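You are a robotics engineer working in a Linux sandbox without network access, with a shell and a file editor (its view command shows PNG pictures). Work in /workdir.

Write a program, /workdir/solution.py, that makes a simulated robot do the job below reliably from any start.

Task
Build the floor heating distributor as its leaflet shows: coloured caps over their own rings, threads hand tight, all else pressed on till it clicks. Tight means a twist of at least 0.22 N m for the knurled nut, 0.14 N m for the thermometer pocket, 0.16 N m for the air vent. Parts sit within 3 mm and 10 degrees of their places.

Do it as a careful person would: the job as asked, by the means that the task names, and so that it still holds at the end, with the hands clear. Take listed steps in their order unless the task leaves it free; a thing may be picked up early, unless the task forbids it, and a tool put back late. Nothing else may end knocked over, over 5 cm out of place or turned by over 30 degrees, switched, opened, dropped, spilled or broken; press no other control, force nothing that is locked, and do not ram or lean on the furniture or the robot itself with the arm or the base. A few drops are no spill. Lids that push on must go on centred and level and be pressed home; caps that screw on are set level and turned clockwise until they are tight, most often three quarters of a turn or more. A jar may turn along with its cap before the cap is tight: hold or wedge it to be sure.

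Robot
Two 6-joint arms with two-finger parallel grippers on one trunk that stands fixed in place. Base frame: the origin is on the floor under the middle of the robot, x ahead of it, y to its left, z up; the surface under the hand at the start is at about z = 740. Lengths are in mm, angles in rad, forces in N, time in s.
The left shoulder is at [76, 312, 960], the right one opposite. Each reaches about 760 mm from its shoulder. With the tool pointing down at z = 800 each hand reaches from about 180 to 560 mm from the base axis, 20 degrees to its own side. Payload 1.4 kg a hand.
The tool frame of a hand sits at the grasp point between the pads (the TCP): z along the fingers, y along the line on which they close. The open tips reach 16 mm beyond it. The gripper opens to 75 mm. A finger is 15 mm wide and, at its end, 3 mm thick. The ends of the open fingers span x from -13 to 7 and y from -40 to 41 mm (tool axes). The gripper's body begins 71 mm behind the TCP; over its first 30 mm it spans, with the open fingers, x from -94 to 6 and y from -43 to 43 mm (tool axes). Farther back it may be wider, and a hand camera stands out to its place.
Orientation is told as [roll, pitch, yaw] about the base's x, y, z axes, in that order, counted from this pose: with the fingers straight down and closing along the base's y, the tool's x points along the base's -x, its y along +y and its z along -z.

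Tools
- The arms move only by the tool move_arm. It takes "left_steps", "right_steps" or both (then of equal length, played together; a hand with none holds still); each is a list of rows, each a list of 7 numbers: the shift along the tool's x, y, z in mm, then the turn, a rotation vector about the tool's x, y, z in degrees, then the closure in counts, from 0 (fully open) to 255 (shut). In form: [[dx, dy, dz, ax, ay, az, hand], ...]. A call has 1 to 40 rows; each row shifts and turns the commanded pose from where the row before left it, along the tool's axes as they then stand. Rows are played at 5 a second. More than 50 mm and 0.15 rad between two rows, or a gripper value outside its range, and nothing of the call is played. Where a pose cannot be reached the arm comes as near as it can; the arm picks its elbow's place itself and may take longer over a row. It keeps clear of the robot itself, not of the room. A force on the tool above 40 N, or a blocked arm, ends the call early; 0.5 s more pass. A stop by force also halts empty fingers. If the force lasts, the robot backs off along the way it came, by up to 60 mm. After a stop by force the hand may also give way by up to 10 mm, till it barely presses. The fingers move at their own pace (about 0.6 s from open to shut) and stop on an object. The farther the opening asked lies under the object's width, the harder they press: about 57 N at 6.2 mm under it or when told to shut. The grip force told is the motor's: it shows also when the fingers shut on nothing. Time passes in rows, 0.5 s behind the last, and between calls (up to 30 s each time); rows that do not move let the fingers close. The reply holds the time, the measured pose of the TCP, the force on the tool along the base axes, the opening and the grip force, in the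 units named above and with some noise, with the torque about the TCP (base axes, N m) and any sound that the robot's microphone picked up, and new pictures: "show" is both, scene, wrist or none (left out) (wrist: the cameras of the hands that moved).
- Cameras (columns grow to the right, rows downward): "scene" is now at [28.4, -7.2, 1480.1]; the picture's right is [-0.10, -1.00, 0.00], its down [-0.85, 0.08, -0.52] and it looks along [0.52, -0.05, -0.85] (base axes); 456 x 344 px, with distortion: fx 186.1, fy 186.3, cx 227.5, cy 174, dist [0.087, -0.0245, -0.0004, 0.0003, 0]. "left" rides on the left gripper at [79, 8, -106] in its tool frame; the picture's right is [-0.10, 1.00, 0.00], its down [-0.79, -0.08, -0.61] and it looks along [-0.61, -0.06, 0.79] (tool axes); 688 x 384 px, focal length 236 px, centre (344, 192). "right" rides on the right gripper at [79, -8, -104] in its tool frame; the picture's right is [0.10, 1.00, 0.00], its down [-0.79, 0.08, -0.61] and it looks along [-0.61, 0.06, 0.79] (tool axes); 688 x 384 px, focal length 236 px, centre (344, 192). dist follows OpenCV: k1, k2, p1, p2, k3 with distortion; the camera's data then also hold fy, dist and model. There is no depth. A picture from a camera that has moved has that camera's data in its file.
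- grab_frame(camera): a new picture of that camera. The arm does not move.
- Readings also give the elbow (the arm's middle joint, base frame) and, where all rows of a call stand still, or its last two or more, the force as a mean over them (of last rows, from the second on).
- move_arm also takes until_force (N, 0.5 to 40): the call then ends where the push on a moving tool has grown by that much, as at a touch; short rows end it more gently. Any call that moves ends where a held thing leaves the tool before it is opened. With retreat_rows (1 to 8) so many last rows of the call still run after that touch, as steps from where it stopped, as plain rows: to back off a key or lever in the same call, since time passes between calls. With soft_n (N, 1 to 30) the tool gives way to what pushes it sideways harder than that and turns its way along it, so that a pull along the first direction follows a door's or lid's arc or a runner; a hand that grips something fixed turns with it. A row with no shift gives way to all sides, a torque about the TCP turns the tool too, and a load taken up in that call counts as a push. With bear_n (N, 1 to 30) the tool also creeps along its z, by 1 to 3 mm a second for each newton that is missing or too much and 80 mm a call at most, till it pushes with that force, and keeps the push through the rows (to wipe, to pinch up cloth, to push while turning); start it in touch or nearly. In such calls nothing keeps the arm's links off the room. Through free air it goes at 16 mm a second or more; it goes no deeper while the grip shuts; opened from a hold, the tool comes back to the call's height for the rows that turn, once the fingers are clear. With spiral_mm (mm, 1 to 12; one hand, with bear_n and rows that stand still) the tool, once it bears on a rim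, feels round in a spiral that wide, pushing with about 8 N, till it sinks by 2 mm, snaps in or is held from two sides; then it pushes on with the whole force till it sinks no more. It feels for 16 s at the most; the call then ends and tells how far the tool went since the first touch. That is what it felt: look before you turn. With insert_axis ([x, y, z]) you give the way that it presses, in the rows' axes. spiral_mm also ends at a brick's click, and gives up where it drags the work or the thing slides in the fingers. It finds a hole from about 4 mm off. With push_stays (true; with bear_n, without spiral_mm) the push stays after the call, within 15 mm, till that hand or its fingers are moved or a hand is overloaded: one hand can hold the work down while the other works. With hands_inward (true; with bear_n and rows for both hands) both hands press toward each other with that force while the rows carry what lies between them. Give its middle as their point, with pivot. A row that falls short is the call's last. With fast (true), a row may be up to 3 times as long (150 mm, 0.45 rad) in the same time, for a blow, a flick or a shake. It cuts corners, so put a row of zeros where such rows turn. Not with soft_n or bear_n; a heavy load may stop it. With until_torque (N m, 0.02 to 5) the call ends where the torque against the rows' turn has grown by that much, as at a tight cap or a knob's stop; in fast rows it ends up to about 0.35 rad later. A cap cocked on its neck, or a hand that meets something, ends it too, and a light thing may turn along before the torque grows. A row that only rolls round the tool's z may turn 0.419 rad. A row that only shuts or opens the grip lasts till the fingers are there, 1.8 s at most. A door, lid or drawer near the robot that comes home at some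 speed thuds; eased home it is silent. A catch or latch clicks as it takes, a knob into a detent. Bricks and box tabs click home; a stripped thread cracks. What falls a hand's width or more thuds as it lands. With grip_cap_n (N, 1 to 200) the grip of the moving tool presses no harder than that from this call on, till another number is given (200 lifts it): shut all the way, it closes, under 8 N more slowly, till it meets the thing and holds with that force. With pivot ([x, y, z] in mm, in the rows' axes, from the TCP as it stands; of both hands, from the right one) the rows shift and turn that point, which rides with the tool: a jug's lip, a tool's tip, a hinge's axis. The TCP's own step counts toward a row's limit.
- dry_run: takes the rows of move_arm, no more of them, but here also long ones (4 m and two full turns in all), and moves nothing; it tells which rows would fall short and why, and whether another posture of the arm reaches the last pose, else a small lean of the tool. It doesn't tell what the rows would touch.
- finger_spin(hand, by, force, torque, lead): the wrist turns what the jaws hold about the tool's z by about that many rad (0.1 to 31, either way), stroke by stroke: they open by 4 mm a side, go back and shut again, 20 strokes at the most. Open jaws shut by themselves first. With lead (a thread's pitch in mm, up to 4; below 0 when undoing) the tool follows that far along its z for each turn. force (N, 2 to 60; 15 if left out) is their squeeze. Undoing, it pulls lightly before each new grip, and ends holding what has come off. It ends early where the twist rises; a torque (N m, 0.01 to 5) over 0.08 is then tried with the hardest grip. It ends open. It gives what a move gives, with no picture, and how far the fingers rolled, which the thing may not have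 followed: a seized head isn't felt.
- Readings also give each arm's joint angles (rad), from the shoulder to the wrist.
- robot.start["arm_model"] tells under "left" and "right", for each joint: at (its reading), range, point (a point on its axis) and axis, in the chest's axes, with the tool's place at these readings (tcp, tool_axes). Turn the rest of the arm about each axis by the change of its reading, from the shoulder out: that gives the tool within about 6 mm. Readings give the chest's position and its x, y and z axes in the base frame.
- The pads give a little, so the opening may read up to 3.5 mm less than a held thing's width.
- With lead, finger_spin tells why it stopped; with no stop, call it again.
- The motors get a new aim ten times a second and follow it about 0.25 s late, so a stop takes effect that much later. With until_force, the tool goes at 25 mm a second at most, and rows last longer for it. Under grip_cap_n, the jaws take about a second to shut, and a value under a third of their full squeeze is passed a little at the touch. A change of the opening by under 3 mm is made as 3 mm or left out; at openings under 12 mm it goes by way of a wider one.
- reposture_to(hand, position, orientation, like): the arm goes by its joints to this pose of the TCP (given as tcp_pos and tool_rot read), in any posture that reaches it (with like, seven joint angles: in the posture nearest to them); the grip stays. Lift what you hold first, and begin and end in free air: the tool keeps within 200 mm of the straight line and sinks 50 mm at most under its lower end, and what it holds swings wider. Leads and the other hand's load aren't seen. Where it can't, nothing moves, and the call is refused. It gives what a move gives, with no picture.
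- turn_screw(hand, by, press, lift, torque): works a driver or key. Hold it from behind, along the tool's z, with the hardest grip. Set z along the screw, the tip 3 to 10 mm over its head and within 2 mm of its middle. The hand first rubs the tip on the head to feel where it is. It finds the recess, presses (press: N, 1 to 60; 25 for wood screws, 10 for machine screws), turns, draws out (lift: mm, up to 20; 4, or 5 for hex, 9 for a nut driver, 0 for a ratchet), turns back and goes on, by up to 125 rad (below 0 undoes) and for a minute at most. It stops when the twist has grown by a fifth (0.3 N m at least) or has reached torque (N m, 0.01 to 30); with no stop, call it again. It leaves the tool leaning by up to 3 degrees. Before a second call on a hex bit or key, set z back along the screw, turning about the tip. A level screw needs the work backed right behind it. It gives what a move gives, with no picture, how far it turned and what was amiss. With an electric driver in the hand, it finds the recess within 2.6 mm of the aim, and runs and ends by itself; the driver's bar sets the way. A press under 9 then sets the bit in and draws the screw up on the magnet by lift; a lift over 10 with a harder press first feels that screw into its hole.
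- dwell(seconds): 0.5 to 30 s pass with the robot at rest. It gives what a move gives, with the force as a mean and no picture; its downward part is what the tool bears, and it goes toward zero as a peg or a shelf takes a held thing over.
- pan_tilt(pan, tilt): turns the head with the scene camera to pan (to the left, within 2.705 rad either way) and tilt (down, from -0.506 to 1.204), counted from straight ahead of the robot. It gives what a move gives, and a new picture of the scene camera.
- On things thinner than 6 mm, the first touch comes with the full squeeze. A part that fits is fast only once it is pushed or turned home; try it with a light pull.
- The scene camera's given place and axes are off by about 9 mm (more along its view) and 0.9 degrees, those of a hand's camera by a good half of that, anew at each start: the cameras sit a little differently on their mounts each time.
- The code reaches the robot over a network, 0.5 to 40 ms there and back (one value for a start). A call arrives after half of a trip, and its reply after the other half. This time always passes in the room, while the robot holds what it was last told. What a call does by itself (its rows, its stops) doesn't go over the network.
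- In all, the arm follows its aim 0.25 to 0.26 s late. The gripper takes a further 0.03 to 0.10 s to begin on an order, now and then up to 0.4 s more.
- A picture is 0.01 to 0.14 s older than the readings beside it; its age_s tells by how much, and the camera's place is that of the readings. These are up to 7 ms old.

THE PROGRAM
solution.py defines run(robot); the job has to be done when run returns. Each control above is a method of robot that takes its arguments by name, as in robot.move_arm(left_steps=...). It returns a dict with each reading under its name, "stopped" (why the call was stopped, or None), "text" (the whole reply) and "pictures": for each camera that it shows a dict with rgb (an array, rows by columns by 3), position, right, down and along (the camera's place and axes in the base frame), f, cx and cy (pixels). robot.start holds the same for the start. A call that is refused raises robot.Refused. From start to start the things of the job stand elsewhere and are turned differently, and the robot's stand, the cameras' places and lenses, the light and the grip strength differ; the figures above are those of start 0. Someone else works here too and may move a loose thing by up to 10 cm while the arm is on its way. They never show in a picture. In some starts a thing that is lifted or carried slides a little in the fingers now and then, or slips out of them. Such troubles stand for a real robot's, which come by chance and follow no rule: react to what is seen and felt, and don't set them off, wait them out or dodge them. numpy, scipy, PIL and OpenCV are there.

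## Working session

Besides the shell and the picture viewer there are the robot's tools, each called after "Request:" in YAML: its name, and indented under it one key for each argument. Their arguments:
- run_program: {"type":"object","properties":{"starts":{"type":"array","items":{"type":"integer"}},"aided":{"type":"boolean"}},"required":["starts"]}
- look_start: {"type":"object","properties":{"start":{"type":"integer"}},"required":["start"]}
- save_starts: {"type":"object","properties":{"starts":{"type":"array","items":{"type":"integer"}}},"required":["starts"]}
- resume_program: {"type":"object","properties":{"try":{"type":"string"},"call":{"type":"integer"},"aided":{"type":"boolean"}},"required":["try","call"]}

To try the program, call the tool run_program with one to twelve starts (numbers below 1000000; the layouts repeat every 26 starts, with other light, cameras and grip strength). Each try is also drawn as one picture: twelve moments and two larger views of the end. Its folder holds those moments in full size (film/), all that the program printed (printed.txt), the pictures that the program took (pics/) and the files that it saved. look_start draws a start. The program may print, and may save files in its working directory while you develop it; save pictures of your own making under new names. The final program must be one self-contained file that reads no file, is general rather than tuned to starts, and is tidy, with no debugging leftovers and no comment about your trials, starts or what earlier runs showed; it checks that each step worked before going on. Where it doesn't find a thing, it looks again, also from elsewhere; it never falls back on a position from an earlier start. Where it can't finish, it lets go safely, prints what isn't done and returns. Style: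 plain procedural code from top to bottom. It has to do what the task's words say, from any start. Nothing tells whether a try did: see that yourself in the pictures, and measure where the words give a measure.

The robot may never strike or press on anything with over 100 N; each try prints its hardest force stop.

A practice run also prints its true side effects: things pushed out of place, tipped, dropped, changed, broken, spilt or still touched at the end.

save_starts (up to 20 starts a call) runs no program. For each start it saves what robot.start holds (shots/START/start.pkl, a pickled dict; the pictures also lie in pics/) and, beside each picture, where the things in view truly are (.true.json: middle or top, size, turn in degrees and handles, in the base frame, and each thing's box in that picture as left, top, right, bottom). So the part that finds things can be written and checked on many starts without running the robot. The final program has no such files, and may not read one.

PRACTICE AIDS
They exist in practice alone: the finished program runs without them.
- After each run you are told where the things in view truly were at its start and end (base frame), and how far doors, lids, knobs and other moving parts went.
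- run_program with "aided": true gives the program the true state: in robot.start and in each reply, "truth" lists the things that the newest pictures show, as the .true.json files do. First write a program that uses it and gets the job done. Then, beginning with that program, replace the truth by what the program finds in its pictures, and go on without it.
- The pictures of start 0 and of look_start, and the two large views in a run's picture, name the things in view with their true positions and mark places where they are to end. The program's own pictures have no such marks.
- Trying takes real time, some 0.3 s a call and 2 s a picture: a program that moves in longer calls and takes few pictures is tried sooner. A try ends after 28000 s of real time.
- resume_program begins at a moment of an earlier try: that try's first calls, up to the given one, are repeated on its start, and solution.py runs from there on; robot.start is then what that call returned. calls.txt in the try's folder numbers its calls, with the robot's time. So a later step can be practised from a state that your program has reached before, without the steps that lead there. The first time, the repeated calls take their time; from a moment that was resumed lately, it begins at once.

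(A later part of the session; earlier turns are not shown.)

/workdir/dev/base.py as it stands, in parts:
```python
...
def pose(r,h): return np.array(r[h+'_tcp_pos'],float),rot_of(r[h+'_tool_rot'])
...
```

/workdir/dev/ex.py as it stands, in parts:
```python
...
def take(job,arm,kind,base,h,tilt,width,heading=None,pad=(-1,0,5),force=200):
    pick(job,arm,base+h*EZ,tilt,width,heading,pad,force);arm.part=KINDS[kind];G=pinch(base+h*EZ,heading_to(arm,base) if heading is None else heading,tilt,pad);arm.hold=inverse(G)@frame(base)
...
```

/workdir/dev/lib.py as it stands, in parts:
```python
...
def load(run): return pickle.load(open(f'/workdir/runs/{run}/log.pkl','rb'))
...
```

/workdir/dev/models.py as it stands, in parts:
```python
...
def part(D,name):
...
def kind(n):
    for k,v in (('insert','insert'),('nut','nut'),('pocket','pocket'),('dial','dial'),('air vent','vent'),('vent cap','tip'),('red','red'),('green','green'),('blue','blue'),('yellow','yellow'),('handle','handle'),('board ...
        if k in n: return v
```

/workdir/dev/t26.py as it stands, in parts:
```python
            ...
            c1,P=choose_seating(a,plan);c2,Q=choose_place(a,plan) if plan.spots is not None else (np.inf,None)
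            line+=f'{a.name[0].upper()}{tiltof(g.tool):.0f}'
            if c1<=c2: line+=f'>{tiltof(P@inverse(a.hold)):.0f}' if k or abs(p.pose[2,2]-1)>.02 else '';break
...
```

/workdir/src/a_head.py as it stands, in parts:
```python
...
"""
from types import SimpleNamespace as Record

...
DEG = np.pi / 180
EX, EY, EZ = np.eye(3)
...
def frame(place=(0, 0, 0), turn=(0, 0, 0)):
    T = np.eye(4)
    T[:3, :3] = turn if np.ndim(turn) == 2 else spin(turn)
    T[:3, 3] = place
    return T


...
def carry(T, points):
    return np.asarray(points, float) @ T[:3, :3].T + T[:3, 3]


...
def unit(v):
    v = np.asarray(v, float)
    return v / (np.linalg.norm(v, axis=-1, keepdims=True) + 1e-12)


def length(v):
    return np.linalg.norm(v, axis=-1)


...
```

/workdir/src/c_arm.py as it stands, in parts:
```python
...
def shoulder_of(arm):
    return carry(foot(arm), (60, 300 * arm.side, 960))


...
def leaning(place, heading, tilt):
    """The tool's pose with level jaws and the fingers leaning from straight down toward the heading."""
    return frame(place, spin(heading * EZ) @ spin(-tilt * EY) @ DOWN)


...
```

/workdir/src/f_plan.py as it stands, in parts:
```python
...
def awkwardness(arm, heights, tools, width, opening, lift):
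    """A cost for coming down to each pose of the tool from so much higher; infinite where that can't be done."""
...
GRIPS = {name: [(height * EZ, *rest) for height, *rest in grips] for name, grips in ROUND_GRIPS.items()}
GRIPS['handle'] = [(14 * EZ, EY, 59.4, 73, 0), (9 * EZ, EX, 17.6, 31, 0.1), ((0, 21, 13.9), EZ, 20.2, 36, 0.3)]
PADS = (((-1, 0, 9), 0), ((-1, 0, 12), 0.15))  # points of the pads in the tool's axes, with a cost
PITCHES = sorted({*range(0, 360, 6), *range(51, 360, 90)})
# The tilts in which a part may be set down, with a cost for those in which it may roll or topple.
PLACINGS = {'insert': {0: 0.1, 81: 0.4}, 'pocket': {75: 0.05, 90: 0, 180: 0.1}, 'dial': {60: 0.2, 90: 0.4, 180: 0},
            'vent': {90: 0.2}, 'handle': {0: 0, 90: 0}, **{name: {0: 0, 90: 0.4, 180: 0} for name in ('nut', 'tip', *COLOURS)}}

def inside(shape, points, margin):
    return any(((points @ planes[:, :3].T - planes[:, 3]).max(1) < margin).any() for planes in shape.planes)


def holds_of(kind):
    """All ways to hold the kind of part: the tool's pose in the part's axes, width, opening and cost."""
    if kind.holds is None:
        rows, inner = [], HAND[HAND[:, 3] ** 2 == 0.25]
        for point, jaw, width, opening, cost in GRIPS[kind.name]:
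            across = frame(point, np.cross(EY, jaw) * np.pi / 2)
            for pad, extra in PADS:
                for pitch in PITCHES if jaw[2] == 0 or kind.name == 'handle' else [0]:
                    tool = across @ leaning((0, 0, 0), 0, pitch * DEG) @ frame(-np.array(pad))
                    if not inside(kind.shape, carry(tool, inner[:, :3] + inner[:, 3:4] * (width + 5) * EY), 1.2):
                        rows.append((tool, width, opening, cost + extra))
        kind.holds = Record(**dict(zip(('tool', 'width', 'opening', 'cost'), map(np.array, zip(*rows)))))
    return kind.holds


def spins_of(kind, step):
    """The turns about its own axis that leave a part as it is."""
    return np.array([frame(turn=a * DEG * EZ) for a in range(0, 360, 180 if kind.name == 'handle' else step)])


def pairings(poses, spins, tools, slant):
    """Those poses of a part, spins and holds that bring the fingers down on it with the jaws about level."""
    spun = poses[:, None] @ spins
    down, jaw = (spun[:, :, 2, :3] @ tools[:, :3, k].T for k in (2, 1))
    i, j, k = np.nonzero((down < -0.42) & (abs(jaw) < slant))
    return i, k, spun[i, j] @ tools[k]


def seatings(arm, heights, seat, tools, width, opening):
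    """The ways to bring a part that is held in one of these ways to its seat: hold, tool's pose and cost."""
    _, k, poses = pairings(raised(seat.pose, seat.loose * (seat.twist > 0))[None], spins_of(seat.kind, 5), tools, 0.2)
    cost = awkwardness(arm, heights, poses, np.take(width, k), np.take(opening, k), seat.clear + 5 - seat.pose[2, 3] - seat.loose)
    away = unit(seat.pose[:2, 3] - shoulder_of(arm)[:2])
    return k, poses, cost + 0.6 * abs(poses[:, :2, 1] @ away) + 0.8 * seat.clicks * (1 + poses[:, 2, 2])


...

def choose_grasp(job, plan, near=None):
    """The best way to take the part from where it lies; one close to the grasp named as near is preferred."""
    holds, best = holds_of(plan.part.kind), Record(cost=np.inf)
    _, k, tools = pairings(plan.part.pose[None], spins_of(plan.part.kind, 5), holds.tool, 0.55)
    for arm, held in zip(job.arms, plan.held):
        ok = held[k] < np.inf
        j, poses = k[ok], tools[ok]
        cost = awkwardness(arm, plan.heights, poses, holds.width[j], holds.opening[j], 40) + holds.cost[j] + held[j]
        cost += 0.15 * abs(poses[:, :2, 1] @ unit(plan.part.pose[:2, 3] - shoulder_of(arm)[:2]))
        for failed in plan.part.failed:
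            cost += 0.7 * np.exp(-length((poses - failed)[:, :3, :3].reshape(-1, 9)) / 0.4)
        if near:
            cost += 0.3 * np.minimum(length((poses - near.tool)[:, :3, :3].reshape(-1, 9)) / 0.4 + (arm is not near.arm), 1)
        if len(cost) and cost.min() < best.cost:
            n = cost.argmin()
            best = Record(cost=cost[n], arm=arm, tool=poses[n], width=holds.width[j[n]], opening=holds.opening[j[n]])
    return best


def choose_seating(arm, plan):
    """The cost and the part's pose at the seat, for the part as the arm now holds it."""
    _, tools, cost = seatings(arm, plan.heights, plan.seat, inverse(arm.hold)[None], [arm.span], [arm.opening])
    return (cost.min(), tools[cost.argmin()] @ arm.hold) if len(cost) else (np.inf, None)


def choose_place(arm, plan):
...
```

```bash
cd /workdir/src; python3 - <<'E'
s=open('f_plan.py').read()
s=s.replace("""GRIPS['handle'] = [(14 * EZ, EY, 59.4, 73, 0), (9 * EZ, EX, 17.6, 31, 0.1), ((0, 21, 13.9), EZ, 20.2, 36, 0.3)]
""","""GRIPS['handle'] = [(14 * EZ, EY, 59.4, 73, 0), (9 * EZ, EX, 17.6, 31, 0.1), ((0, 22, 13.9), EZ, 20.2, 36, 0.3),
                   ((0, 26, 13.9), EZ, 20.2, 36, 0.4)]
""")
s=s.replace("""PITCHES = ""","""# In tight places: shifts of the hand along the tool's x and z, and by how much less the jaws open.
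SQUEEZES = [(x, z, less) for x in (-4.5, 0, 3) for z in (0, -2.5) for less in (0, 5)]
PITCHES = """)
a=s.index("        for point, jaw, width, opening, cost in GRIPS");b=s.index("        kind.holds = Record(")
s=s[:a]+'''        for (point, jaw, width, opening, cost), (pad, extra) in product(GRIPS[kind.name], PADS):
            for sign, pitch in product((1, -1) if jaw[2] else (1,), [0] if jaw[2] and kind.name != 'handle' else PITCHES):
                tool = frame(point, sign * np.cross(EY, jaw) * np.pi / 2) @ leaning((0, 0, 0), 0, pitch * DEG) @ frame(-np.array(pad))
                if not inside(kind.shape, carry(tool, inner[:, :3] + inner[:, 3:4] * (width + 5) * EY), 1.2):
                    rows.append((tool, width, opening, cost + extra))
'''+s[b:]
s=s.replace("""    cost = awkwardness(arm, heights, poses, np.take(width, k)""","""    k, poses = k[poses[:, 2, 0] < 0], poses[poses[:, 2, 0] < 0]
    cost = awkwardness(arm, heights, poses, np.take(width, k)""")
s=s.replace("{name: {0: 0, 90: 0.4, 180: 0} for name in ('nut', 'tip', *COLOURS)}","{name: {0: 0, 90: 0.7, 180: 0} for name in ('nut', 'tip', *COLOURS)}")
a=s.index("def choose_grasp");b=s.index("def choose_seating")
s=s[:a]+'''def choose_grasp(job, plan, near=None):
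    """The best way to take the part from where it lies; one close to the grasp named as near is preferred."""
    holds, best = holds_of(plan.part.kind), Record(cost=np.inf, awkward=np.inf)
    _, k, tools = pairings(plan.part.pose[None], spins_of(plan.part.kind, 5), holds.tool, 0.55)
    for (x, z, less), (arm, held) in product([(0, 0, 0), *SQUEEZES], zip(job.arms, plan.held)):
        makeshift = bool(x or z or less)
        if makeshift and (plan.spots is None or best.awkward < 0.9 and not best.makeshift):
            break
        ok = held[k] < np.inf
        j, poses = k[ok], tools[ok] @ frame((x, 0, z))
        awkward = awkwardness(arm, plan.heights, poses, holds.width[j], holds.opening[j] - less, 40)
        cost = awkward + holds.cost[j] + held[j] + 0.5 * makeshift + 0.03 * (abs(x) + less - 2 * z)
        cost += 0.15 * abs(poses[:, :2, 1] @ unit(plan.part.pose[:2, 3] - shoulder_of(arm)[:2]))
        for failed in plan.part.failed:
            cost += 0.7 * np.exp(-unlike(poses, failed))
        if near:
            cost += 0.3 * np.minimum(unlike(poses, near.tool) + (arm is not near.arm), 1)
        if len(cost) and cost.min() < best.cost:
            n = cost.argmin()
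            best = Record(cost=cost[n], awkward=awkward[n], makeshift=makeshift, arm=arm, tool=poses[n],
                          width=holds.width[j[n]], opening=holds.opening[j[n]] - less)
    return best


'''+s[b:]
s=s.replace('''def choose_grasp(job''','''def unlike(poses, pose):
    """How differently the poses are turned than this one, in units of about 16 degrees."""
    return length((poses - pose)[:, :3, :3].reshape(-1, 9)) / 0.4


def choose_grasp(job''')
open('f_plan.py','w').write(s)
s=open('a_head.py').read()
s=s.replace("from types import","from itertools import product\nfrom types import")
open('a_head.py','w').write(s)
E
cd ../dev; sed -i "s/line+=f'{a.name\[0\].upper()}{tiltof(g.tool):.0f}'/line+=f'{a.name[0].upper()}{tiltof(g.tool):.0f}'+('!' if g.makeshift else '')+(f'[{g.awkward:.1f}w{g.width:.0f}]' if g.awkward>.7 else '');c1=np.inf if g.makeshift else c1/" t26.py;  export OMP_NUM_THREADS=1 OPENBLAS_NUM_THREADS=1; (python3 t26.py 0 1 2 3 4 5 6 7 8 9 10 11 > o1 &  python3 t26.py 12 13 14 15 16 17 18 19 20 21 22 24 > o2; wait); cat o1 o2 | python3 -c "
import sys
for l in sys.stdin:
    w=l.split();print(*w[:1],*w[3:5],*[x for x in w[5:] if '[' in x or 'NONE' in x or '!' in x or x[:2] in('po',) or x.count('(')>1])"
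```

```text
0 10s n22 po0.6:L-39>51
1 4s n19 po2.7:L25!(90)L-42>48
2 3s n19 po0.7:L-39>36
3 13s n26 gr1.6:R55[0.9w36]>51 po1.5:L3(75)L-21>54
4 4s n19 in1.5:R-38[1.2w13]>51 po1.4:L-6(75)L-39>36
5 13s n22 po2.9:L-23[1.3w24](75)L-27>48
6 4s n19 po1.4:L14(75)L-39>36
7 5s n20 ye1.3:R56[0.8w36]>48 po1.4:L0(75)L-24>51 ha2.6:R49[0.7w59](0)L36>36
8 11s n22 po1.5:L1(75)L-21>54
9 5s n20 po2.2:L0(90)L-42>48
10 9s n23 po2.2:L42(90)L-30>60 di1.7:L60[0.8w41]
11 3s n19 po0.5:L-15>60
12 11s n21 po1.4:L-5(75)L-39>36
13 6s n21 po1.9:L27(90)L-42>48
14 5s n20 po1.6:L33(75)L-33>42
15 12s n21 po1.9:L42(90)L-42>48
16 4s n20 po2.7:L8!(75)L-39>36
17 13s n23 po1.5:L12(75)L-21>54
18 4s n19 po1.5:L6(75)L-39>36
19 7s n22 po1.9:L20(75)L-27>48
20 3s n19 po1.8:R21(90)L-42>48
21 6s n21 ye1.5:L55[0.8w36]>42 po1.4:L24(75)L-27>48
22 9s n22 po0.6:L-37>54
24 11s n21 po2.1:L30(90)L-42>48
```

```bash
cd /workdir/runs; grep -E "fine| s1[3-9] " 016_start2/out.txt | cut -c1-130 | head -24; echo; grep -E "fine| s1[3-9] " 016_start7/out.txt | cut -c1-130 | head; echo; grep -E "^press|unloaded|pulled" 016_start7/out.txt | cut -c1-170
```

```text
 s13 t=166.8 35.3..-34.7 sum 978 [  0.7 -30.2  72.5] F [-6.7 -5.   2.7] Tz 0.09 w 32.5 58.4  
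 s14 t=174.0 35.5..-34.7 sum 1048 [  0.9 -30.1  72.4] F [-7.2 -4.9  0.2] Tz 0.12 w 32.8 59.1  
 s15 t=180.0 34.8..-3.1 sum 1086 [  1.1 -29.5  72.9] F [0.  0.8 2.1] Tz -0.17 w 32.8 59.4 stopped in row 6 (right hand): the torqu
  fine 1: at 0.1 Tz 0.10 [5.1 2.6 0.7] 33.0  
  fine 2: at 0.2 Tz 0.15 [-2.3 -1.1  0.1] 33.0  
  fine 3: at 1.3 Tz 0.23 [ 4.7  1.1 -0.4] 33.0  
  fine 4: at 2.0 Tz 0.24 [4.5 1.2 0.5] 33.0  
  fine 5: at 3.2 Tz 0.30 [3.8 0.7 0.2] 33.0  
  fine 6: at 3.7 Tz 0.29 [ 2.1 -0.3  0. ] 33.0  
  fine 7: at 4.9 Tz 0.35 [ 4.1 -0.2  1.1] 33.0  
  fine 8: at 5.9 Tz 0.39 [-0.7 -1.6 -0.2] 33.0  
  fine 9: at 6.8 Tz 0.42 [-0.4 -1.7 -0.9] 33.0  
  fine 10: at 7.9 Tz 0.47 [-0.3 -1.1  0.4] 33.0  
  fine 11: at 9.1 Tz 0.45 [ 0.  -1.4  0.7] 33.0  
  fine 12: at 10.0 Tz 0.17 [-6.1 -1.9 -0.3] 33.0  
  fine 14: at 11.4 Tz 0.47 [-0.7 -0.5  0.1] 33.0  
  fine 16: at 13.6 Tz 0.46 [ 0.4 -1.3  0.8] 33.0  
  fine 18: at 16.0 Tz 0.37 [ 3.6 -0.4  0.2] 33.0  
  fine 20: at 18.2 Tz 0.33 [-0.2 -0.1  0.5] 32.8  
  fine 23: at 21.5 Tz 0.20 [ 4.5  2.  -0.1] 32.5  
  fine 26: at 24.5 Tz 0.23 [0.9 0.3 0. ] 32.0  
  fine 30: at 27.7 Tz 0.47 [3.6 0.1 0.1] 31.8  
  fine 35: at 32.0 Tz 0.74 [ 1.9 -1.4 -0.3] 31.8  
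  fine 40: at 36.7 Tz 0.86 [ 1.8 -3.  -0.2] 31.8  

 s13 t=127.0 34.2..-34.9 sum 967 [   0.2 -153.3   89.7] F [-5.1 -2.4  0.9] Tz 0.11 w 30.7 50.1  
 s14 t=134.8 33.7..-34.9 sum 1036 [   0.  -153.3   89.6] F [-5.  -3.5 -0.9] Tz 0.13 w 30.8 50.4  
 s15 t=140.9 34.0..9.0 sum 1061 [   1.7 -152.5   89.9] F [ 0.8  0.1 -0.6] Tz -0.18 w 30.9 51.4 stopped in row 4 (right hand): the 
  fine 1: at -0.0 Tz 0.01 [-5.3  0.5  0.2] 30.9  
  fine 2: at 0.5 Tz 0.05 [-5.  -0.5  0.6] 30.9  
  fine 3: at 0.8 Tz 0.14 [ 1.2 -0.7  0.7] 30.9  
  fine 4: at 1.9 Tz 0.19 [ 1.9 -0.2  0.7] 30.9  

press 3 t=173.0 foot [   5.84 -154.2   111.55] axis [-0.4   0.02] F [-2.  -0.6  2.8] lag [ 0.09  0.62 -0.58  3.46  0.5   0.57]  
press 6 t=174.5 foot [   4.97 -153.64  110.32] axis [-0.14  0.14] F [0.9 0.8 7.8] lag [ 0.05  0.81 -0.19  5.69  0.64  0.78]  
press 9 t=176.1 foot [   2.99 -153.96  108.08] axis [0.21 0.45] F [-0.3  0.5  9.1] lag [0.01 1.08 0.13 7.81 0.37 0.8 ]  
press 12 t=177.6 foot [   2.   -154.09  106.49] axis [0.23 0.33] F [-1.3  0.  14.5] lag [ 0.07  1.22  0.85 10.05  0.68  0.86]  
press 15 t=179.2 foot [  -0.43 -153.67  103.58] axis [0.43 0.46] F [ 0.2  0.8 18. ] lag [-0.06  1.6   0.78 12.61  0.57  0.78]  
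press 18 t=180.7 foot [  -2.21 -153.97  101.64] axis [0.06 0.55] F [ 3.3 -1.  20.7] lag [-0.05  2.1   0.7  15.63  0.48  0.76]  
press 21 t=182.3 foot [  -3.9  -155.87   96.59] axis [0.57 0.58] F [ 2.3  1.1 22.9] lag [ 0.17  1.86  1.46 17.66  0.84  0.97]  
press 24 t=183.8 foot [  -5.3  -156.31   93.45] axis [0.26 0.1 ] F [ 1.   0.8 26.7] lag [ 0.18  2.43  1.44 20.56  1.41  0.77]  
unloaded [   5.04 -152.4   112.82] [-3.5  0.2 -0.5]
press -3 t=189.7 foot [  13.57 -152.1   119.78] axis [-2.71 -0.62] F [ 1.7  0.1 -0.7] lag [ 0.03  0.04 -0.65  0.28  0.58  0.19]  
press -6 t=191.3 foot [  33.13 -147.72  144.14] axis [-6.27 -0.97] F [-0.9  0.   0.3] lag [ 0.02  0.42 -0.82  0.54  0.68  0.49]  
   pulled []
```

```bash
cd /workdir/runs; grep -hE "^press|unloaded|pulled|^lower" 016_start8/out.txt | cut -c1-190 | tail -17; echo; grep -hE "^press|unloaded|pulled" 016_start11/out.txt | cut -c1-190; python3 - <<'E'
import pickle,numpy as np
np.set_printoptions(precision=4,suppress=True)
E=np.array([a['errors'][6:12] for s in range(23) for a in pickle.load(open(f'/workdir/dev/sv/{s}.pkl','rb'))[4]])
print(E.mean(0),E.std(0))
E
```

```text
lower -7 [  -0.66 -155.66   50.01] [ 0.3  0.4 -0.6] 
lower -10 [  -0.32 -155.52   49.52] [6.2 1.2 3.6] 
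lower -2 [   0.37 -155.29  110.43] [4.  0.6 0.8] 
lower -6 [   1.45 -155.57  108.75] [ 1.8 -0.5  0.8] 
lower -9 [   1.31 -155.48  106.34] [-0.8  0.3  1.2] 
lower -12 [   1.11 -154.9   101.56] [2.9 0.4 0.5] 
press 3 t=235.5 foot [   0.24 -154.5   101.15] axis [0.25 0.09] F [-0.3 -0.2  2.7] lag [-0.08  0.27  0.27  2.35  0.01  0.06]  
press 6 t=237.0 foot [  -0.46 -153.29   99.96] axis [0.19 0.09] F [6.1 0.6 5.4] lag [-0.1   0.6   0.49  5.    0.11  0.13]  
press 9 t=238.5 foot [  -2.63 -152.58   97.42] axis [0.75 0.28] F [-0.8  0.   8.4] lag [-0.17  0.76  1.11  6.77 -0.24 -0.07]  
press 12 t=240.1 foot [  -3.14 -152.58   95.46] axis [0.35 0.26] F [ 2.6  0.5 14.2] lag [-0.03  1.08  1.29  9.81 -0.01  0.18]  
press 15 t=241.6 foot [  -5.55 -152.87   91.96] axis [0.67 0.48] F [ 3.   0.5 17.4] lag [-0.09  1.55  1.13 12.28 -0.22  0.2 ]  
press 18 t=243.1 foot [  -6.18 -152.98   90.12] axis [-0.06  0.36] F [ 1.4  0.2 19. ] lag [-0.08  2.15  0.81 15.87 -0.22  0.18]  
press 21 t=244.7 foot [  -6.69 -153.64   87.13] axis [-0.06  0.44] F [ 6.   0.9 22. ] lag [-0.03  2.39  0.96 18.61 -0.25  0.28]  ['heard: snap']
unloaded [   1.24 -155.2   101.97] [-0.8 -0.5 -4.7]
press -3 t=250.1 foot [   2.29 -154.38  102.38] axis [-0.46  0.27] F [-2.8 -0.7 -5.3] lag [-0.12 -0.14 -0.59 -1.98 -0.14  0.34]  
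press -6 t=251.6 foot [   2.78 -153.88  103.86] axis [-0.35  0.31] F [ 1.5  0.5 -6.8] lag [-0.09 -0.49 -0.7  -4.78 -0.06  0.49]  
   pulled [([-1.0, -155.0, 109.0], 1, 139.0)]

press 6 t=28.0 foot [ -3.05 -31.11  44.06] axis [0.57 0.07] F [-1.5  2.2  7.2] lag [-0.06  0.51  0.6   4.72  0.19 -0.3 ]  
press 12 t=29.6 foot [ -6.04 -31.29  40.7 ] axis [0.52 0.1 ] F [ 3.  -1.6 13.1] lag [-0.05  1.31  0.36 10.49  0.18 -0.33]  
press 18 t=31.1 foot [ -9.89 -30.05  35.73] axis [ 0.87 -0.3 ] F [ 1.7  1.1 18.1] lag [-0.09  1.8   1.05 15.07 -0.2  -0.46]  
unloaded [ -1.66 -31.88  47.34] [ 4.8 -2.   0.3]
press -3 t=36.0 foot [ -0.75 -32.01  47.84] axis [-0.25  0.18] F [-4.3  2.6 -1.5] lag [-0.14 -0.2  -0.14 -2.5  -0.19 -0.23]  
press -6 t=37.5 foot [ -0.39 -32.7   52.5 ] axis [-0.44 -0.01] F [ 0.5  0.7 -3.3] lag [-0.17 -0.13 -0.55 -5.24 -0.41 -0.11]  
   pulled [([0.0, -31.0, 81.0], 1, -8.0)]
press 3 t=73.5 foot [  1.22 -31.39  92.29] axis [0.49 0.02] F [-1.9 -0.5  2.4] lag [ 0.13  0.23  0.52  1.96  0.16 -0.1 ]  
press 6 t=75.0 foot [  0.39 -32.26  91.21] axis [0.54 0.05] F [-1.5 -1.2  6.5] lag [0.14 0.52 0.79 4.49 0.3  0.07]  
press 9 t=76.5 foot [ -1.46 -32.9   89.11] axis [0.73 0.17] F [0.8 0.2 9. ] lag [ 0.02  0.8   1.    6.9   0.09 -0.11]  
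press 12 t=78.0 foot [ -3.02 -32.69  86.73] axis [0.63 0.11] F [ 2.4  1.7 13.5] lag [-0.05  1.04  1.27  9.64  0.   -0.18]  ['heard: snap']
unloaded [  1.96 -31.08  93.12] [0.8 0.7 0.5]
press -3 t=82.1 foot [  1.51 -29.95  93.84] axis [-0.12 -0.3 ] F [ 0.2  1.1 -1.1] lag [ 0.04 -0.15 -0.29 -2.43  0.08 -0.19]  
press -6 t=83.6 foot [  2.01 -28.74  98.61] axis [-0.16 -0.23] F [-3.8 -3.7 -3. ] lag [-0.09 -0.41  0.03 -5.63 -0.15 -0.31]  
   pulled [([0.0, -31.0, 108.0], 0, 148.0)]
[ 0.      0.0004  0.0007  0.0051  0.0194 -0.0006] [0.     0.0002 0.0005 0.0009 0.0037 0.0006]
```

```bash
cd /workdir; ls -la . src dev; wc -l src/*; cat src/a_head.py src/b_models.py
```

```text
.:
total 40
drwxr-xr-x  9 agent agent 4096 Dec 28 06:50 .
drwxr-xr-x 22 root  root  4096 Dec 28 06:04 ..
drwxr-xr-x  4 agent agent 4096 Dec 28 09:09 dev
drwxr-xr-x  2 agent agent 4096 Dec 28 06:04 pics
drwxr-xr-x 48 agent agent 4096 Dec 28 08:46 runs
drwxr-xr-x 28 agent agent 4096 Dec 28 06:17 shots
-rw-r--r--  1 agent agent 2440 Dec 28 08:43 solution.py
drwxr-xr-x  2 agent agent 4096 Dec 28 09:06 src
drwxr-xr-x  3 agent agent 4096 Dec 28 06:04 start0
drwxr-xr-x  2 agent agent 4096 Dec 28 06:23 v

dev:
total 355676
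drwxr-xr-x 4 agent agent      4096 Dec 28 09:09 .
drwxr-xr-x 9 agent agent      4096 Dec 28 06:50 ..
drwxr-xr-x 2 agent agent      4096 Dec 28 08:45 __pycache__
-rw-r--r-- 1 agent agent     27584 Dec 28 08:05 all.pkl
-rw-r--r-- 1 agent agent      1295 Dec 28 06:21 arm.py
-rw-r--r-- 1 agent agent     26925 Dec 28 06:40 ba.pkl
-rw-r--r-- 1 agent agent      2946 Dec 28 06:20 base.py
-rw-r--r-- 1 agent agent     14783 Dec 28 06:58 cal1.pkl
-rw-r--r-- 1 agent agent     14783 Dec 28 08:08 cal10.pkl
-rw-r--r-- 1 agent agent     14783 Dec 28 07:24 cal11.pkl
-rw-r--r-- 1 agent agent     14783 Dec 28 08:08 cal2.pkl
-rw-r--r-- 1 agent agent     14783 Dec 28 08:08 cal3.pkl
-rw-r--r-- 1 agent agent     14783 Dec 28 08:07 cal4.pkl
-rw-r--r-- 1 agent agent     14783 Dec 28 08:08 cal5.pkl
-rw-r--r-- 1 agent agent     14783 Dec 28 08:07 cal6.pkl
-rw-r--r-- 1 agent agent     14783 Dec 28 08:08 cal7.pkl
-rw-r--r-- 1 agent agent     14783 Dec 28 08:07 cal8.pkl
-rw-r--r-- 1 agent agent     14783 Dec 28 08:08 cal9.pkl
-rw-r--r-- 1 agent agent      1143 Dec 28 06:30 cam.py
-rw-r--r-- 1 agent agent      6712 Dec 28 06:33 cams.pkl
-rw-r--r-- 1 agent agent 149540864 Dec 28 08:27 close.pkl
-rw-r--r-- 1 agent agent   2131698 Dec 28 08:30 col.pkl
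-rw-r--r-- 1 agent agent       341 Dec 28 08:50 data.py
-rw-r--r-- 1 agent agent     10019 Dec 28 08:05 ex.py
-rw-r--r-- 1 agent agent       456 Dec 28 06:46 f1.py
-rw-r--r-- 1 agent agent      1796 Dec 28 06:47 f2.py
-rw-r--r-- 1 agent agent      2616 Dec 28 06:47 f3.py
-rw-r--r-- 1 agent agent      1144 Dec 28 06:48 f4.py
-rw-r--r-- 1 agent agent      2971 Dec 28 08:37 found0.pkl
-rw-r--r-- 1 agent agent      2971 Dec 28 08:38 found1.pkl
-rw-r--r-- 1 agent agent      2971 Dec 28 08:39 found10.pkl
-rw-r--r-- 1 agent agent      2971 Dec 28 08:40 found11.pkl
-rw-r--r-- 1 agent agent      2971 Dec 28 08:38 found2.pkl
-rw-r--r-- 1 agent agent      2971 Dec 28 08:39 found3.pkl
-rw-r--r-- 1 agent agent      2971 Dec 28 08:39 found4.pkl
-rw-r--r-- 1 agent agent      2971 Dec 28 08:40 found5.pkl
-rw-r--r-- 1 agent agent      2971 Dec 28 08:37 found6.pkl
-rw-r--r-- 1 agent agent      2971 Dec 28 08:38 found7.pkl
-rw-r--r-- 1 agent agent      2971 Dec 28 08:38 found8.pkl
-rw-r--r-- 1 agent agent      2971 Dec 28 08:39 found9.pkl
-rw-r--r-- 1 agent agent      1078 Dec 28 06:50 g1.py
-rw-r--r-- 1 agent agent      6022 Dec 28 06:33 geo.py
-rw-r--r-- 1 agent agent     32071 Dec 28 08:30 gt.pkl
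-rw-r--r-- 1 agent agent      1306 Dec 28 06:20 kin0.py
-rw-r--r-- 1 agent agent      4513 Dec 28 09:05 lib.py
-rw-r--r-- 1 agent agent       579 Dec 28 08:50 mkdata.py
-rw-r--r-- 1 agent agent      3196 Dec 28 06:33 models.py
-rw-r--r-- 1 agent agent       738 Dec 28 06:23 mont.py
-rw-r--r-- 1 agent agent   2116697 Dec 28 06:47 mounts.pkl
-rw-r--r-- 1 agent agent      2855 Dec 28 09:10 o1
-rw-r--r-- 1 agent agent      2823 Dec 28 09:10 o2
-rw-r--r-- 1 agent agent    480128 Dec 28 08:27 probe.npy
-rw-r--r-- 1 agent agent       641 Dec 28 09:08 q.py
-rw-r--r-- 1 agent agent       967 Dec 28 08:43 rec.py
-rw-r--r-- 1 agent agent 209383031 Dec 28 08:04 survey.pkl
drwxr-xr-x 2 agent agent      4096 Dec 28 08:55 sv
-rw-r--r-- 1 agent agent       665 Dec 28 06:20 t1.py
-rw-r--r-- 1 agent agent      1489 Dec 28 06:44 t10.py
-rw-r--r-- 1 agent agent       637 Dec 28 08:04 t11.py
-rw-r--r-- 1 agent agent       720 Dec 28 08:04 t12.py
-rw-r--r-- 1 agent agent       681 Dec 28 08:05 t13.py
-rw-r--r-- 1 agent agent      1188 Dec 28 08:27 t14.py
-rw-r--r-- 1 agent agent       977 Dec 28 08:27 t15.py
-rw-r--r-- 1 agent agent       917 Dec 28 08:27 t16.py
-rw-r--r-- 1 agent agent       650 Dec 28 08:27 t17.py
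-rw-r--r-- 1 agent agent      3736 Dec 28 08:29 t18.py
-rw-r--r-- 1 agent agent      1344 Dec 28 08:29 t19.py
-rw-r--r-- 1 agent agent       662 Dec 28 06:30 t2.py
-rw-r--r-- 1 agent agent       179 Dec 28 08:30 t20.py
-rw-r--r-- 1 agent agent      2848 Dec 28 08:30 t21.py
-rw-r--r-- 1 agent agent      1383 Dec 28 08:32 t22.py
-rw-r--r-- 1 agent agent      1047 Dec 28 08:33 t23.py
-rw-r--r-- 1 agent agent      1047 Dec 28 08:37 t24.py
-rw-r--r-- 1 agent agent       992 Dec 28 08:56 t25.py
-rw-r--r-- 1 agent agent      2144 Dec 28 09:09 t26.py
-rw-r--r-- 1 agent agent       508 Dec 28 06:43 t3.py
-rw-r--r-- 1 agent agent       366 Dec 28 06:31 t4.py
-rw-r--r-- 1 agent agent      2582 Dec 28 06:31 t5.py
-rw-r--r-- 1 agent agent      3948 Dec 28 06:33 t6.py
-rw-r--r-- 1 agent agent      2896 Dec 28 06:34 t7.py
-rw-r--r-- 1 agent agent       422 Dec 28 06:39 t8.py
-rw-r--r-- 1 agent agent      1978 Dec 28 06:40 t9.py
-rw-r--r-- 1 agent agent      1603 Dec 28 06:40 t9b.py

src:
total 88
drwxr-xr-x 2 agent agent  4096 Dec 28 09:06 .
drwxr-xr-x 9 agent agent  4096 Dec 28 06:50 ..
-rw-r--r-- 1 agent agent  5363 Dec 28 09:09 a_head.py
-rw-r--r-- 1 agent agent  6566 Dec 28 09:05 b_models.py
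-rw-r--r-- 1 agent agent  9637 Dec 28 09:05 c_arm.py
-rw-r--r-- 1 agent agent 12898 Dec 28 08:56 d_see.py
-rw-r--r-- 1 agent agent 13370 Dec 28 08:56 e_find.py
-rw-r--r-- 1 agent agent 14554 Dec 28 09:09 f_plan.py
-rw-r--r-- 1 agent agent  1968 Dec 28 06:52 h_survey.py
  144 src/a_head.py
  121 src/b_models.py
  212 src/c_arm.py
  258 src/d_see.py
  243 src/e_find.py
  244 src/f_plan.py
   45 src/h_survey.py
 1267 total
"""Builds the floor heating distributor of the leaflet with both arms.

Everything is worked out in the distributor's frame: the origin lies on the board under the middle
of the bar, x points away from the robot, y to its left and z up.  Lengths are in mm, angles in rad.
A pose is a 4 x 4 matrix; a part's own z runs from its lower end to its upper end.
"""
from itertools import product
from types import SimpleNamespace as Record

import cv2
import numpy as np

DEG = np.pi / 180
EX, EY, EZ = np.eye(3)


# ---------------------------------------------------------------------------------------- geometry

def spin(vector):
    return cv2.Rodrigues(np.asarray(vector, float))[0]


def spin_of(R):
    axis = np.array([R[2, 1] - R[1, 2], R[0, 2] - R[2, 0], R[1, 0] - R[0, 1]]) / 2
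    sine, cosine = np.linalg.norm(axis), (np.trace(R[:3, :3]) - 1) / 2
    if cosine < -0.99:
        return cv2.Rodrigues(np.ascontiguousarray(R[:3, :3]))[0].ravel()
    return axis * np.arctan2(sine, cosine) / max(sine, 1e-12)


def frame(place=(0, 0, 0), turn=(0, 0, 0)):
    T = np.eye(4)
    T[:3, :3] = turn if np.ndim(turn) == 2 else spin(turn)
    T[:3, 3] = place
    return T


def inverse(T):
    return frame(-T[:3, :3].T @ T[:3, 3], T[:3, :3].T)


def carry(T, points):
    return np.asarray(points, float) @ T[:3, :3].T + T[:3, 3]


def nudge(x):
    return frame(x[:3], x[3:6])


def change(A, B):
    """The shift and turn from pose A to pose B, in A's axes."""
    D = inverse(A) @ B
    return np.r_[D[:3, 3], spin_of(D)]


def unit(v):
    v = np.asarray(v, float)
    return v / (np.linalg.norm(v, axis=-1, keepdims=True) + 1e-12)


def length(v):
    return np.linalg.norm(v, axis=-1)


def angle(a, b):
    return np.arccos(np.clip(unit(a) @ unit(b), -1, 1))


def shifted(T, by):
    return frame(by) @ T


def turned(T, about, turn):
    return frame(about, turn) @ frame(-np.asarray(about, float)) @ T


def raised(T, by):
    return shifted(T, (0, 0, by))


# ------------------------------------------------------------------- solids made of convex pieces

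def lathe(stuff, profile, T=np.eye(4), sides=20):
    """A turned body from its (radius, height) profile; with few sides, a prism over these flats."""
    a = (np.arange(sides) + 0.5) * 2 * np.pi / sides
    grow = 1.006 if sides > 8 else 1 / np.cos(np.pi / sides)
    rings = [carry(T, np.c_[grow * r * np.cos(a), grow * r * np.sin(a), np.full(sides, h)]) for r, h in profile]
    return [(stuff, rings[k], rings[k + 1]) for k in range(len(rings) - 1) if profile[k + 1][1] > profile[k][1]]


def block(stuff, x0, x1, y0, y1, z0, z1, T=np.eye(4)):
    low, high = (carry(T, [[x0, y0, z], [x1, y0, z], [x1, y1, z], [x0, y1, z]]) for z in (z0, z1))
    return [(stuff, low, high)]


def bore(radius, T):
    """The mouth of a hole that opens along the z of T."""
    return lathe('bore', [(radius, -0.05), (radius, 0.05)], T)


def moved(pieces, T):
    return [(stuff, carry(T, low), carry(T, high)) for stuff, low, high in pieces]


def solid(pieces):
    """Faces, edges and bounding balls of a list of (stuff, lower ring, upper ring)."""
    planes, balls, ends, faces, stuffs = [], [], [], [], []
    for stuff, low, high in pieces:
        n = len(low)
        nxt = np.roll(np.arange(n), -1)
        middle = (low.mean(0) + high.mean(0)) / 2
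        normals = unit(np.vstack([np.cross(low[nxt] + high[nxt] - low - high, high + high[nxt] - low - low[nxt])]
                                 + [np.cross(ring - ring.mean(0), ring[nxt] - ring.mean(0)).sum(0)
                                    for ring in (high, low)]))
        at = np.vstack([low, high[0], low[0]])
        normals *= np.sign(((at - middle) * normals).sum(1))[:, None]
        planes.append(np.c_[normals, (normals * at).sum(1)])
        balls.append([*middle, length(np.vstack([low, high]) - middle).max()])
        side, top, bottom = normals[:n], np.tile(normals[n], (n, 1)), np.tile(normals[n + 1], (n, 1))
        edges = [(high, high[nxt], top, side), (low, low[nxt], bottom, side), (low[nxt], high[nxt], side, side[nxt])]
        for a, b, one, other in edges[:1] if stuff == 'bore' else edges:
            ends.append(np.stack([a, b], 1))
            faces.append(np.stack([one, other], 1))
            stuffs += [stuff] * n
    faces = np.vstack(faces)
    return Record(pieces=pieces, planes=planes, balls=np.array(balls), ends=np.vstack(ends), faces=faces,
                  stuff=np.array(stuffs), sharp=(faces[:, 0] * faces[:, 1]).sum(1) < 0.75)


def hidden(shape, points, eye, slack=0.25):
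    """Which of the points the shape hides from the eye."""
    out = np.zeros(len(points), bool)
    rays, centres = eye - points, shape.balls[:, :3]
    square = (rays * rays).sum(1)[:, None] + 1e-9
    ahead = rays @ centres.T - (rays * points).sum(1)[:, None]
    t = np.clip(ahead / square, 0, 1)
    apart = (points * points).sum(1)[:, None] - 2 * points @ centres.T + (centres * centres).sum(1)
    near = apart - 2 * t * ahead + t * t * square < (shape.balls[:, 3] + 1) ** 2
    for k in np.flatnonzero(near.any(0)):
        i, planes = np.flatnonzero(near[:, k] & ~out), shape.planes[k]
        rate = rays[i] @ planes[:, :3].T + 1e-9
        t = (planes[:, 3] - slack - points[i] @ planes[:, :3].T) / rate
        out[i[np.where(rate < 0, t, 0).max(1) < np.where(rate > 0, t, 1).min(1)]] = True
    return out


# ------------------------------------------------------------------------ the things of this job

TABLE = -9.0
BOARD = (-160.0, 168.0, -424.0, 474.0)
BENCH = (-420.0, 150.0, -595.0, 625.0)  # the free part of the table
BAR_TOP, SEAT_TOP = 55.4, 69.7
COLOURS = ('red', 'yellow', 'green', 'blue')
SEATS = (93.0, 31.0, -31.0, -93.0)
POCKET_Y, VENT_Y, SPINDLE_Y = 155.0, -155.0, 218.0
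# The wooden holders: x, y, half width, height, bore radius, offset of the bores.
HOLDERS = {'insert': (-100, 405, 46.8, 26, 8.4, 30), 'pocket': (-70, 300, 18.6, 30, 6.4, 0),
           'dial': (-130, 230, 15.4, 33, 3.4, 0), 'vent': (-65, -245, 18.5, 13.5, 6.1, 0)}


def distributor():
    pieces = block('steel', -20, 20, -185, 185, 16.2, BAR_TOP)
    for colour, y in zip(COLOURS, SEATS):
        pieces += lathe('brass', [(11.9, BAR_TOP), (11.9, SEAT_TOP)], frame((0, y, 0)))
        pieces += bore(7.3, frame((0, y, SEAT_TOP)))
        outlet = frame((0, y, 31.3), -90 * DEG * EY)
        pieces += lathe('brass', [(8.3, 20), (8.3, 33)], outlet, 6) + lathe(colour, [(9.3, 33), (9.3, 51.3)], outlet)
        pieces += lathe('brass', [(6.1, 51.3), (6.1, 69.8)], outlet)
    pieces += bore(5.9, frame((0, POCKET_Y, BAR_TOP))) + bore(5.9, frame((0, VENT_Y, BAR_TOP)))
    pipe, neck = frame((0, 0, 35.7), -90 * DEG * EX), frame((0, SPINDLE_Y, 0))
    pieces += lathe('brass', [(15.4, 185), (15.4, 241.2)], pipe) + lathe('brass', [(15.1, 241.2), (15.1, 252.7)], pipe, 6)
    return pieces + lathe('brass', [(8.6, 35.7), (8.6, 59.4)], neck) + block('steel', -3.4, 3.4, -3.4, 3.4, 59.4, 69.2, neck)


def holes(name):
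    """Where the holder for this kind of part has its bores."""
    x, y, *_, offset = HOLDERS[name]
    return sorted({(x + a * offset, y + b * offset) for a in (1, -1) for b in (1, -1)})


def board():
    pieces = block('board', *BOARD, TABLE, 0)
    for name, (x, y, half, height, radius, _) in HOLDERS.items():
        pieces += block('wood', x - half, x + half, y - half, y + half, 0, height)
        for hole in holes(name):
            pieces += bore(radius, frame((*hole, height)))
    return pieces


FIXTURE = solid(distributor() + board())

# A finger's sections along the tool's z: z, x of the edge near the camera, x of the far edge, thickness.
FINGER = np.array([[13, 7.0, -6.7, 1.4], [4, 7.0, -15.0, 3.3], [-5, 6.9, -21.5, 4.8], [-18, 8.7, -29.7, 6.1],
                   [-30, 8.4, -37.5, 11.6], [-50, 9.0, -53.0, 19.3]])
OPEN = 75.0


def gripper(width):
    """The gripper's pieces in the tool's axes, at this opening."""
    sections = [(-72, 9, -62, 26), (-56, 9, -57, 24), *FINGER[::-1], (16, 3, -4, 1.2)]
    pieces = block('black', -94, 8, -52, 52, -101, -68)
    for side in (1, -1):
        rings = [np.array([[near, 0, z], [near, thick, z], [far, thick, z], [far, 0, z]]) for z, near, far, thick in sections]
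        rings = [(ring + width / 2 * EY) * (1, side, 1) for ring in rings]
        pieces += [('black', low, high) for low, high in zip(rings, rings[1:])]
    return pieces


def new_kind(name, pieces, rests):
    """rests: the tilts of its axis, in degrees, in which it can lie still."""
    corners = np.vstack([np.vstack(piece[1:]) for piece in pieces])
    return Record(name=name, shape=solid(pieces), stuff=pieces[0][0], corners=corners, height=round(corners[:, 2].max()),
                  reach=length(corners - (0, 0, corners[:, 2].max() / 2)).max(), rests=rests, holds=None)


FLIPPED = frame(turn=np.pi * EX)
KINDS = {kind.name: kind for kind in [
    new_kind('insert', lathe('brass', [(6.6, 0), (7.3, 1.2), (7.3, 24), (11.3, 24), (11.3, 27), (6.6, 27), (6.6, 45.8)])
             + lathe('steel', [(3.8, 45.8), (3.8, 60)]), (0, 81, 103)),
    new_kind('nut', lathe('steel', [(17, 0), (17, 18)]) + bore(7.3, frame((0, 0, 18))) + bore(12.4, FLIPPED), (0, 90, 180)),
    *[new_kind(colour, lathe(colour, [(18, 0), (18, 19.8), (14.6, 23)]) + bore(4.2, FLIPPED), (0, 90, 180)) for colour in COLOURS],
    new_kind('pocket', lathe('brass', [(4.8, 0), (5.6, 1.2), (5.6, 28)]) + lathe('brass', [(11.65, 28), (11.65, 42)], sides=6)
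             + bore(3.2, frame((0, 0, 42))), (0, 75, 90, 180)),
    new_kind('dial', lathe('steel', [(2.7, 0), (2.7, 31), (20.7, 31), (20.7, 43.7)]), (0, 60, 90, 180)),
    new_kind('vent', lathe('brass', [(5.25, 0), (5.25, 9), (7.2, 9), (15.8, 17.7), (15.8, 53.7), (3.65, 53.7), (3.65, 66)]), (0, 90)),
    new_kind('tip', lathe('black', [(8.3, 0), (8.3, 14.2), (4.5, 16.2)]) + bore(4, FLIPPED), (0, 90, 180)),
    new_kind('handle', block('orange', -8.8, 8.8, -8.8, 8.8, 0, 15.5) + block('orange', -2.9, 2.9, 9.4, 29.7, 3.8, 24)
             + block('orange', -2.9, 2.9, -29.7, -9.4, 3.8, 24) + lathe('bore', [(4.1, -0.05), (4.1, 0.05)], FLIPPED, 4),
             (0, 90, 123, 180)),
]}


def new_seat(name, y, home, loose, mouth, clear=None, twist=0):
    """Heights of the part's lower end: at home, how much higher it stops unfastened, where it has to find its way in,
    and where it is clear of the seat; twist is what makes its thread tight."""
    return Record(kind=KINDS[name], pose=frame((0, y, home)), loose=loose, mouth=mouth, clear=clear or mouth, twist=twist,
                  clicks=name != 'insert' and not twist, part=None, done=False)


def leaflet():
    """The seats, in the order in which they are filled."""
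    return [*[new_seat('insert', y, 45.7, 0, SEAT_TOP) for y in SEATS],
            *[new_seat('nut', y, 60, 4.5, 78.5, 105.7, twist=0.22) for y in SEATS],
            *[new_seat(colour, y, 92.5, 1, 105.7) for colour, y in zip(COLOURS, SEATS)],
            new_seat('pocket', POCKET_Y, 27.4, 4.5, BAR_TOP, twist=0.14), new_seat('vent', VENT_Y, 45.3, 4.5, BAR_TOP, twist=0.16),
            new_seat('dial', POCKET_Y, 38.4, 1, 69.4), new_seat('tip', VENT_Y, 101, 1, 111.3),
            new_seat('handle', SPINDLE_Y, 59.4, 1, 69.2)]


def ground(points):
    """The height of the board or the table under the points."""
    x, y = points[..., 0], points[..., 1]
    return np.where((x > BOARD[0]) & (x < BOARD[1]) & (y > BOARD[2]) & (y < BOARD[3]), 0.0, TABLE)


def middle(kind, pose):
    return carry(pose, (0, 0, kind.height / 2))


def resting(kind, place, yaw, tilt):
    """The pose of a part that rests with its middle over the place and its top tilted toward the yaw."""
    T = frame((place[0], place[1], 0), spin(yaw * EZ) @ spin(tilt * EY)) @ frame((0, 0, -kind.height / 2))
    corners = carry(T, kind.corners)
    floor = BAR_TOP if abs(place[0]) < 20 and abs(place[1]) < 185 else ground(corners)
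    return raised(T, (floor - corners[:, 2]).max())
```

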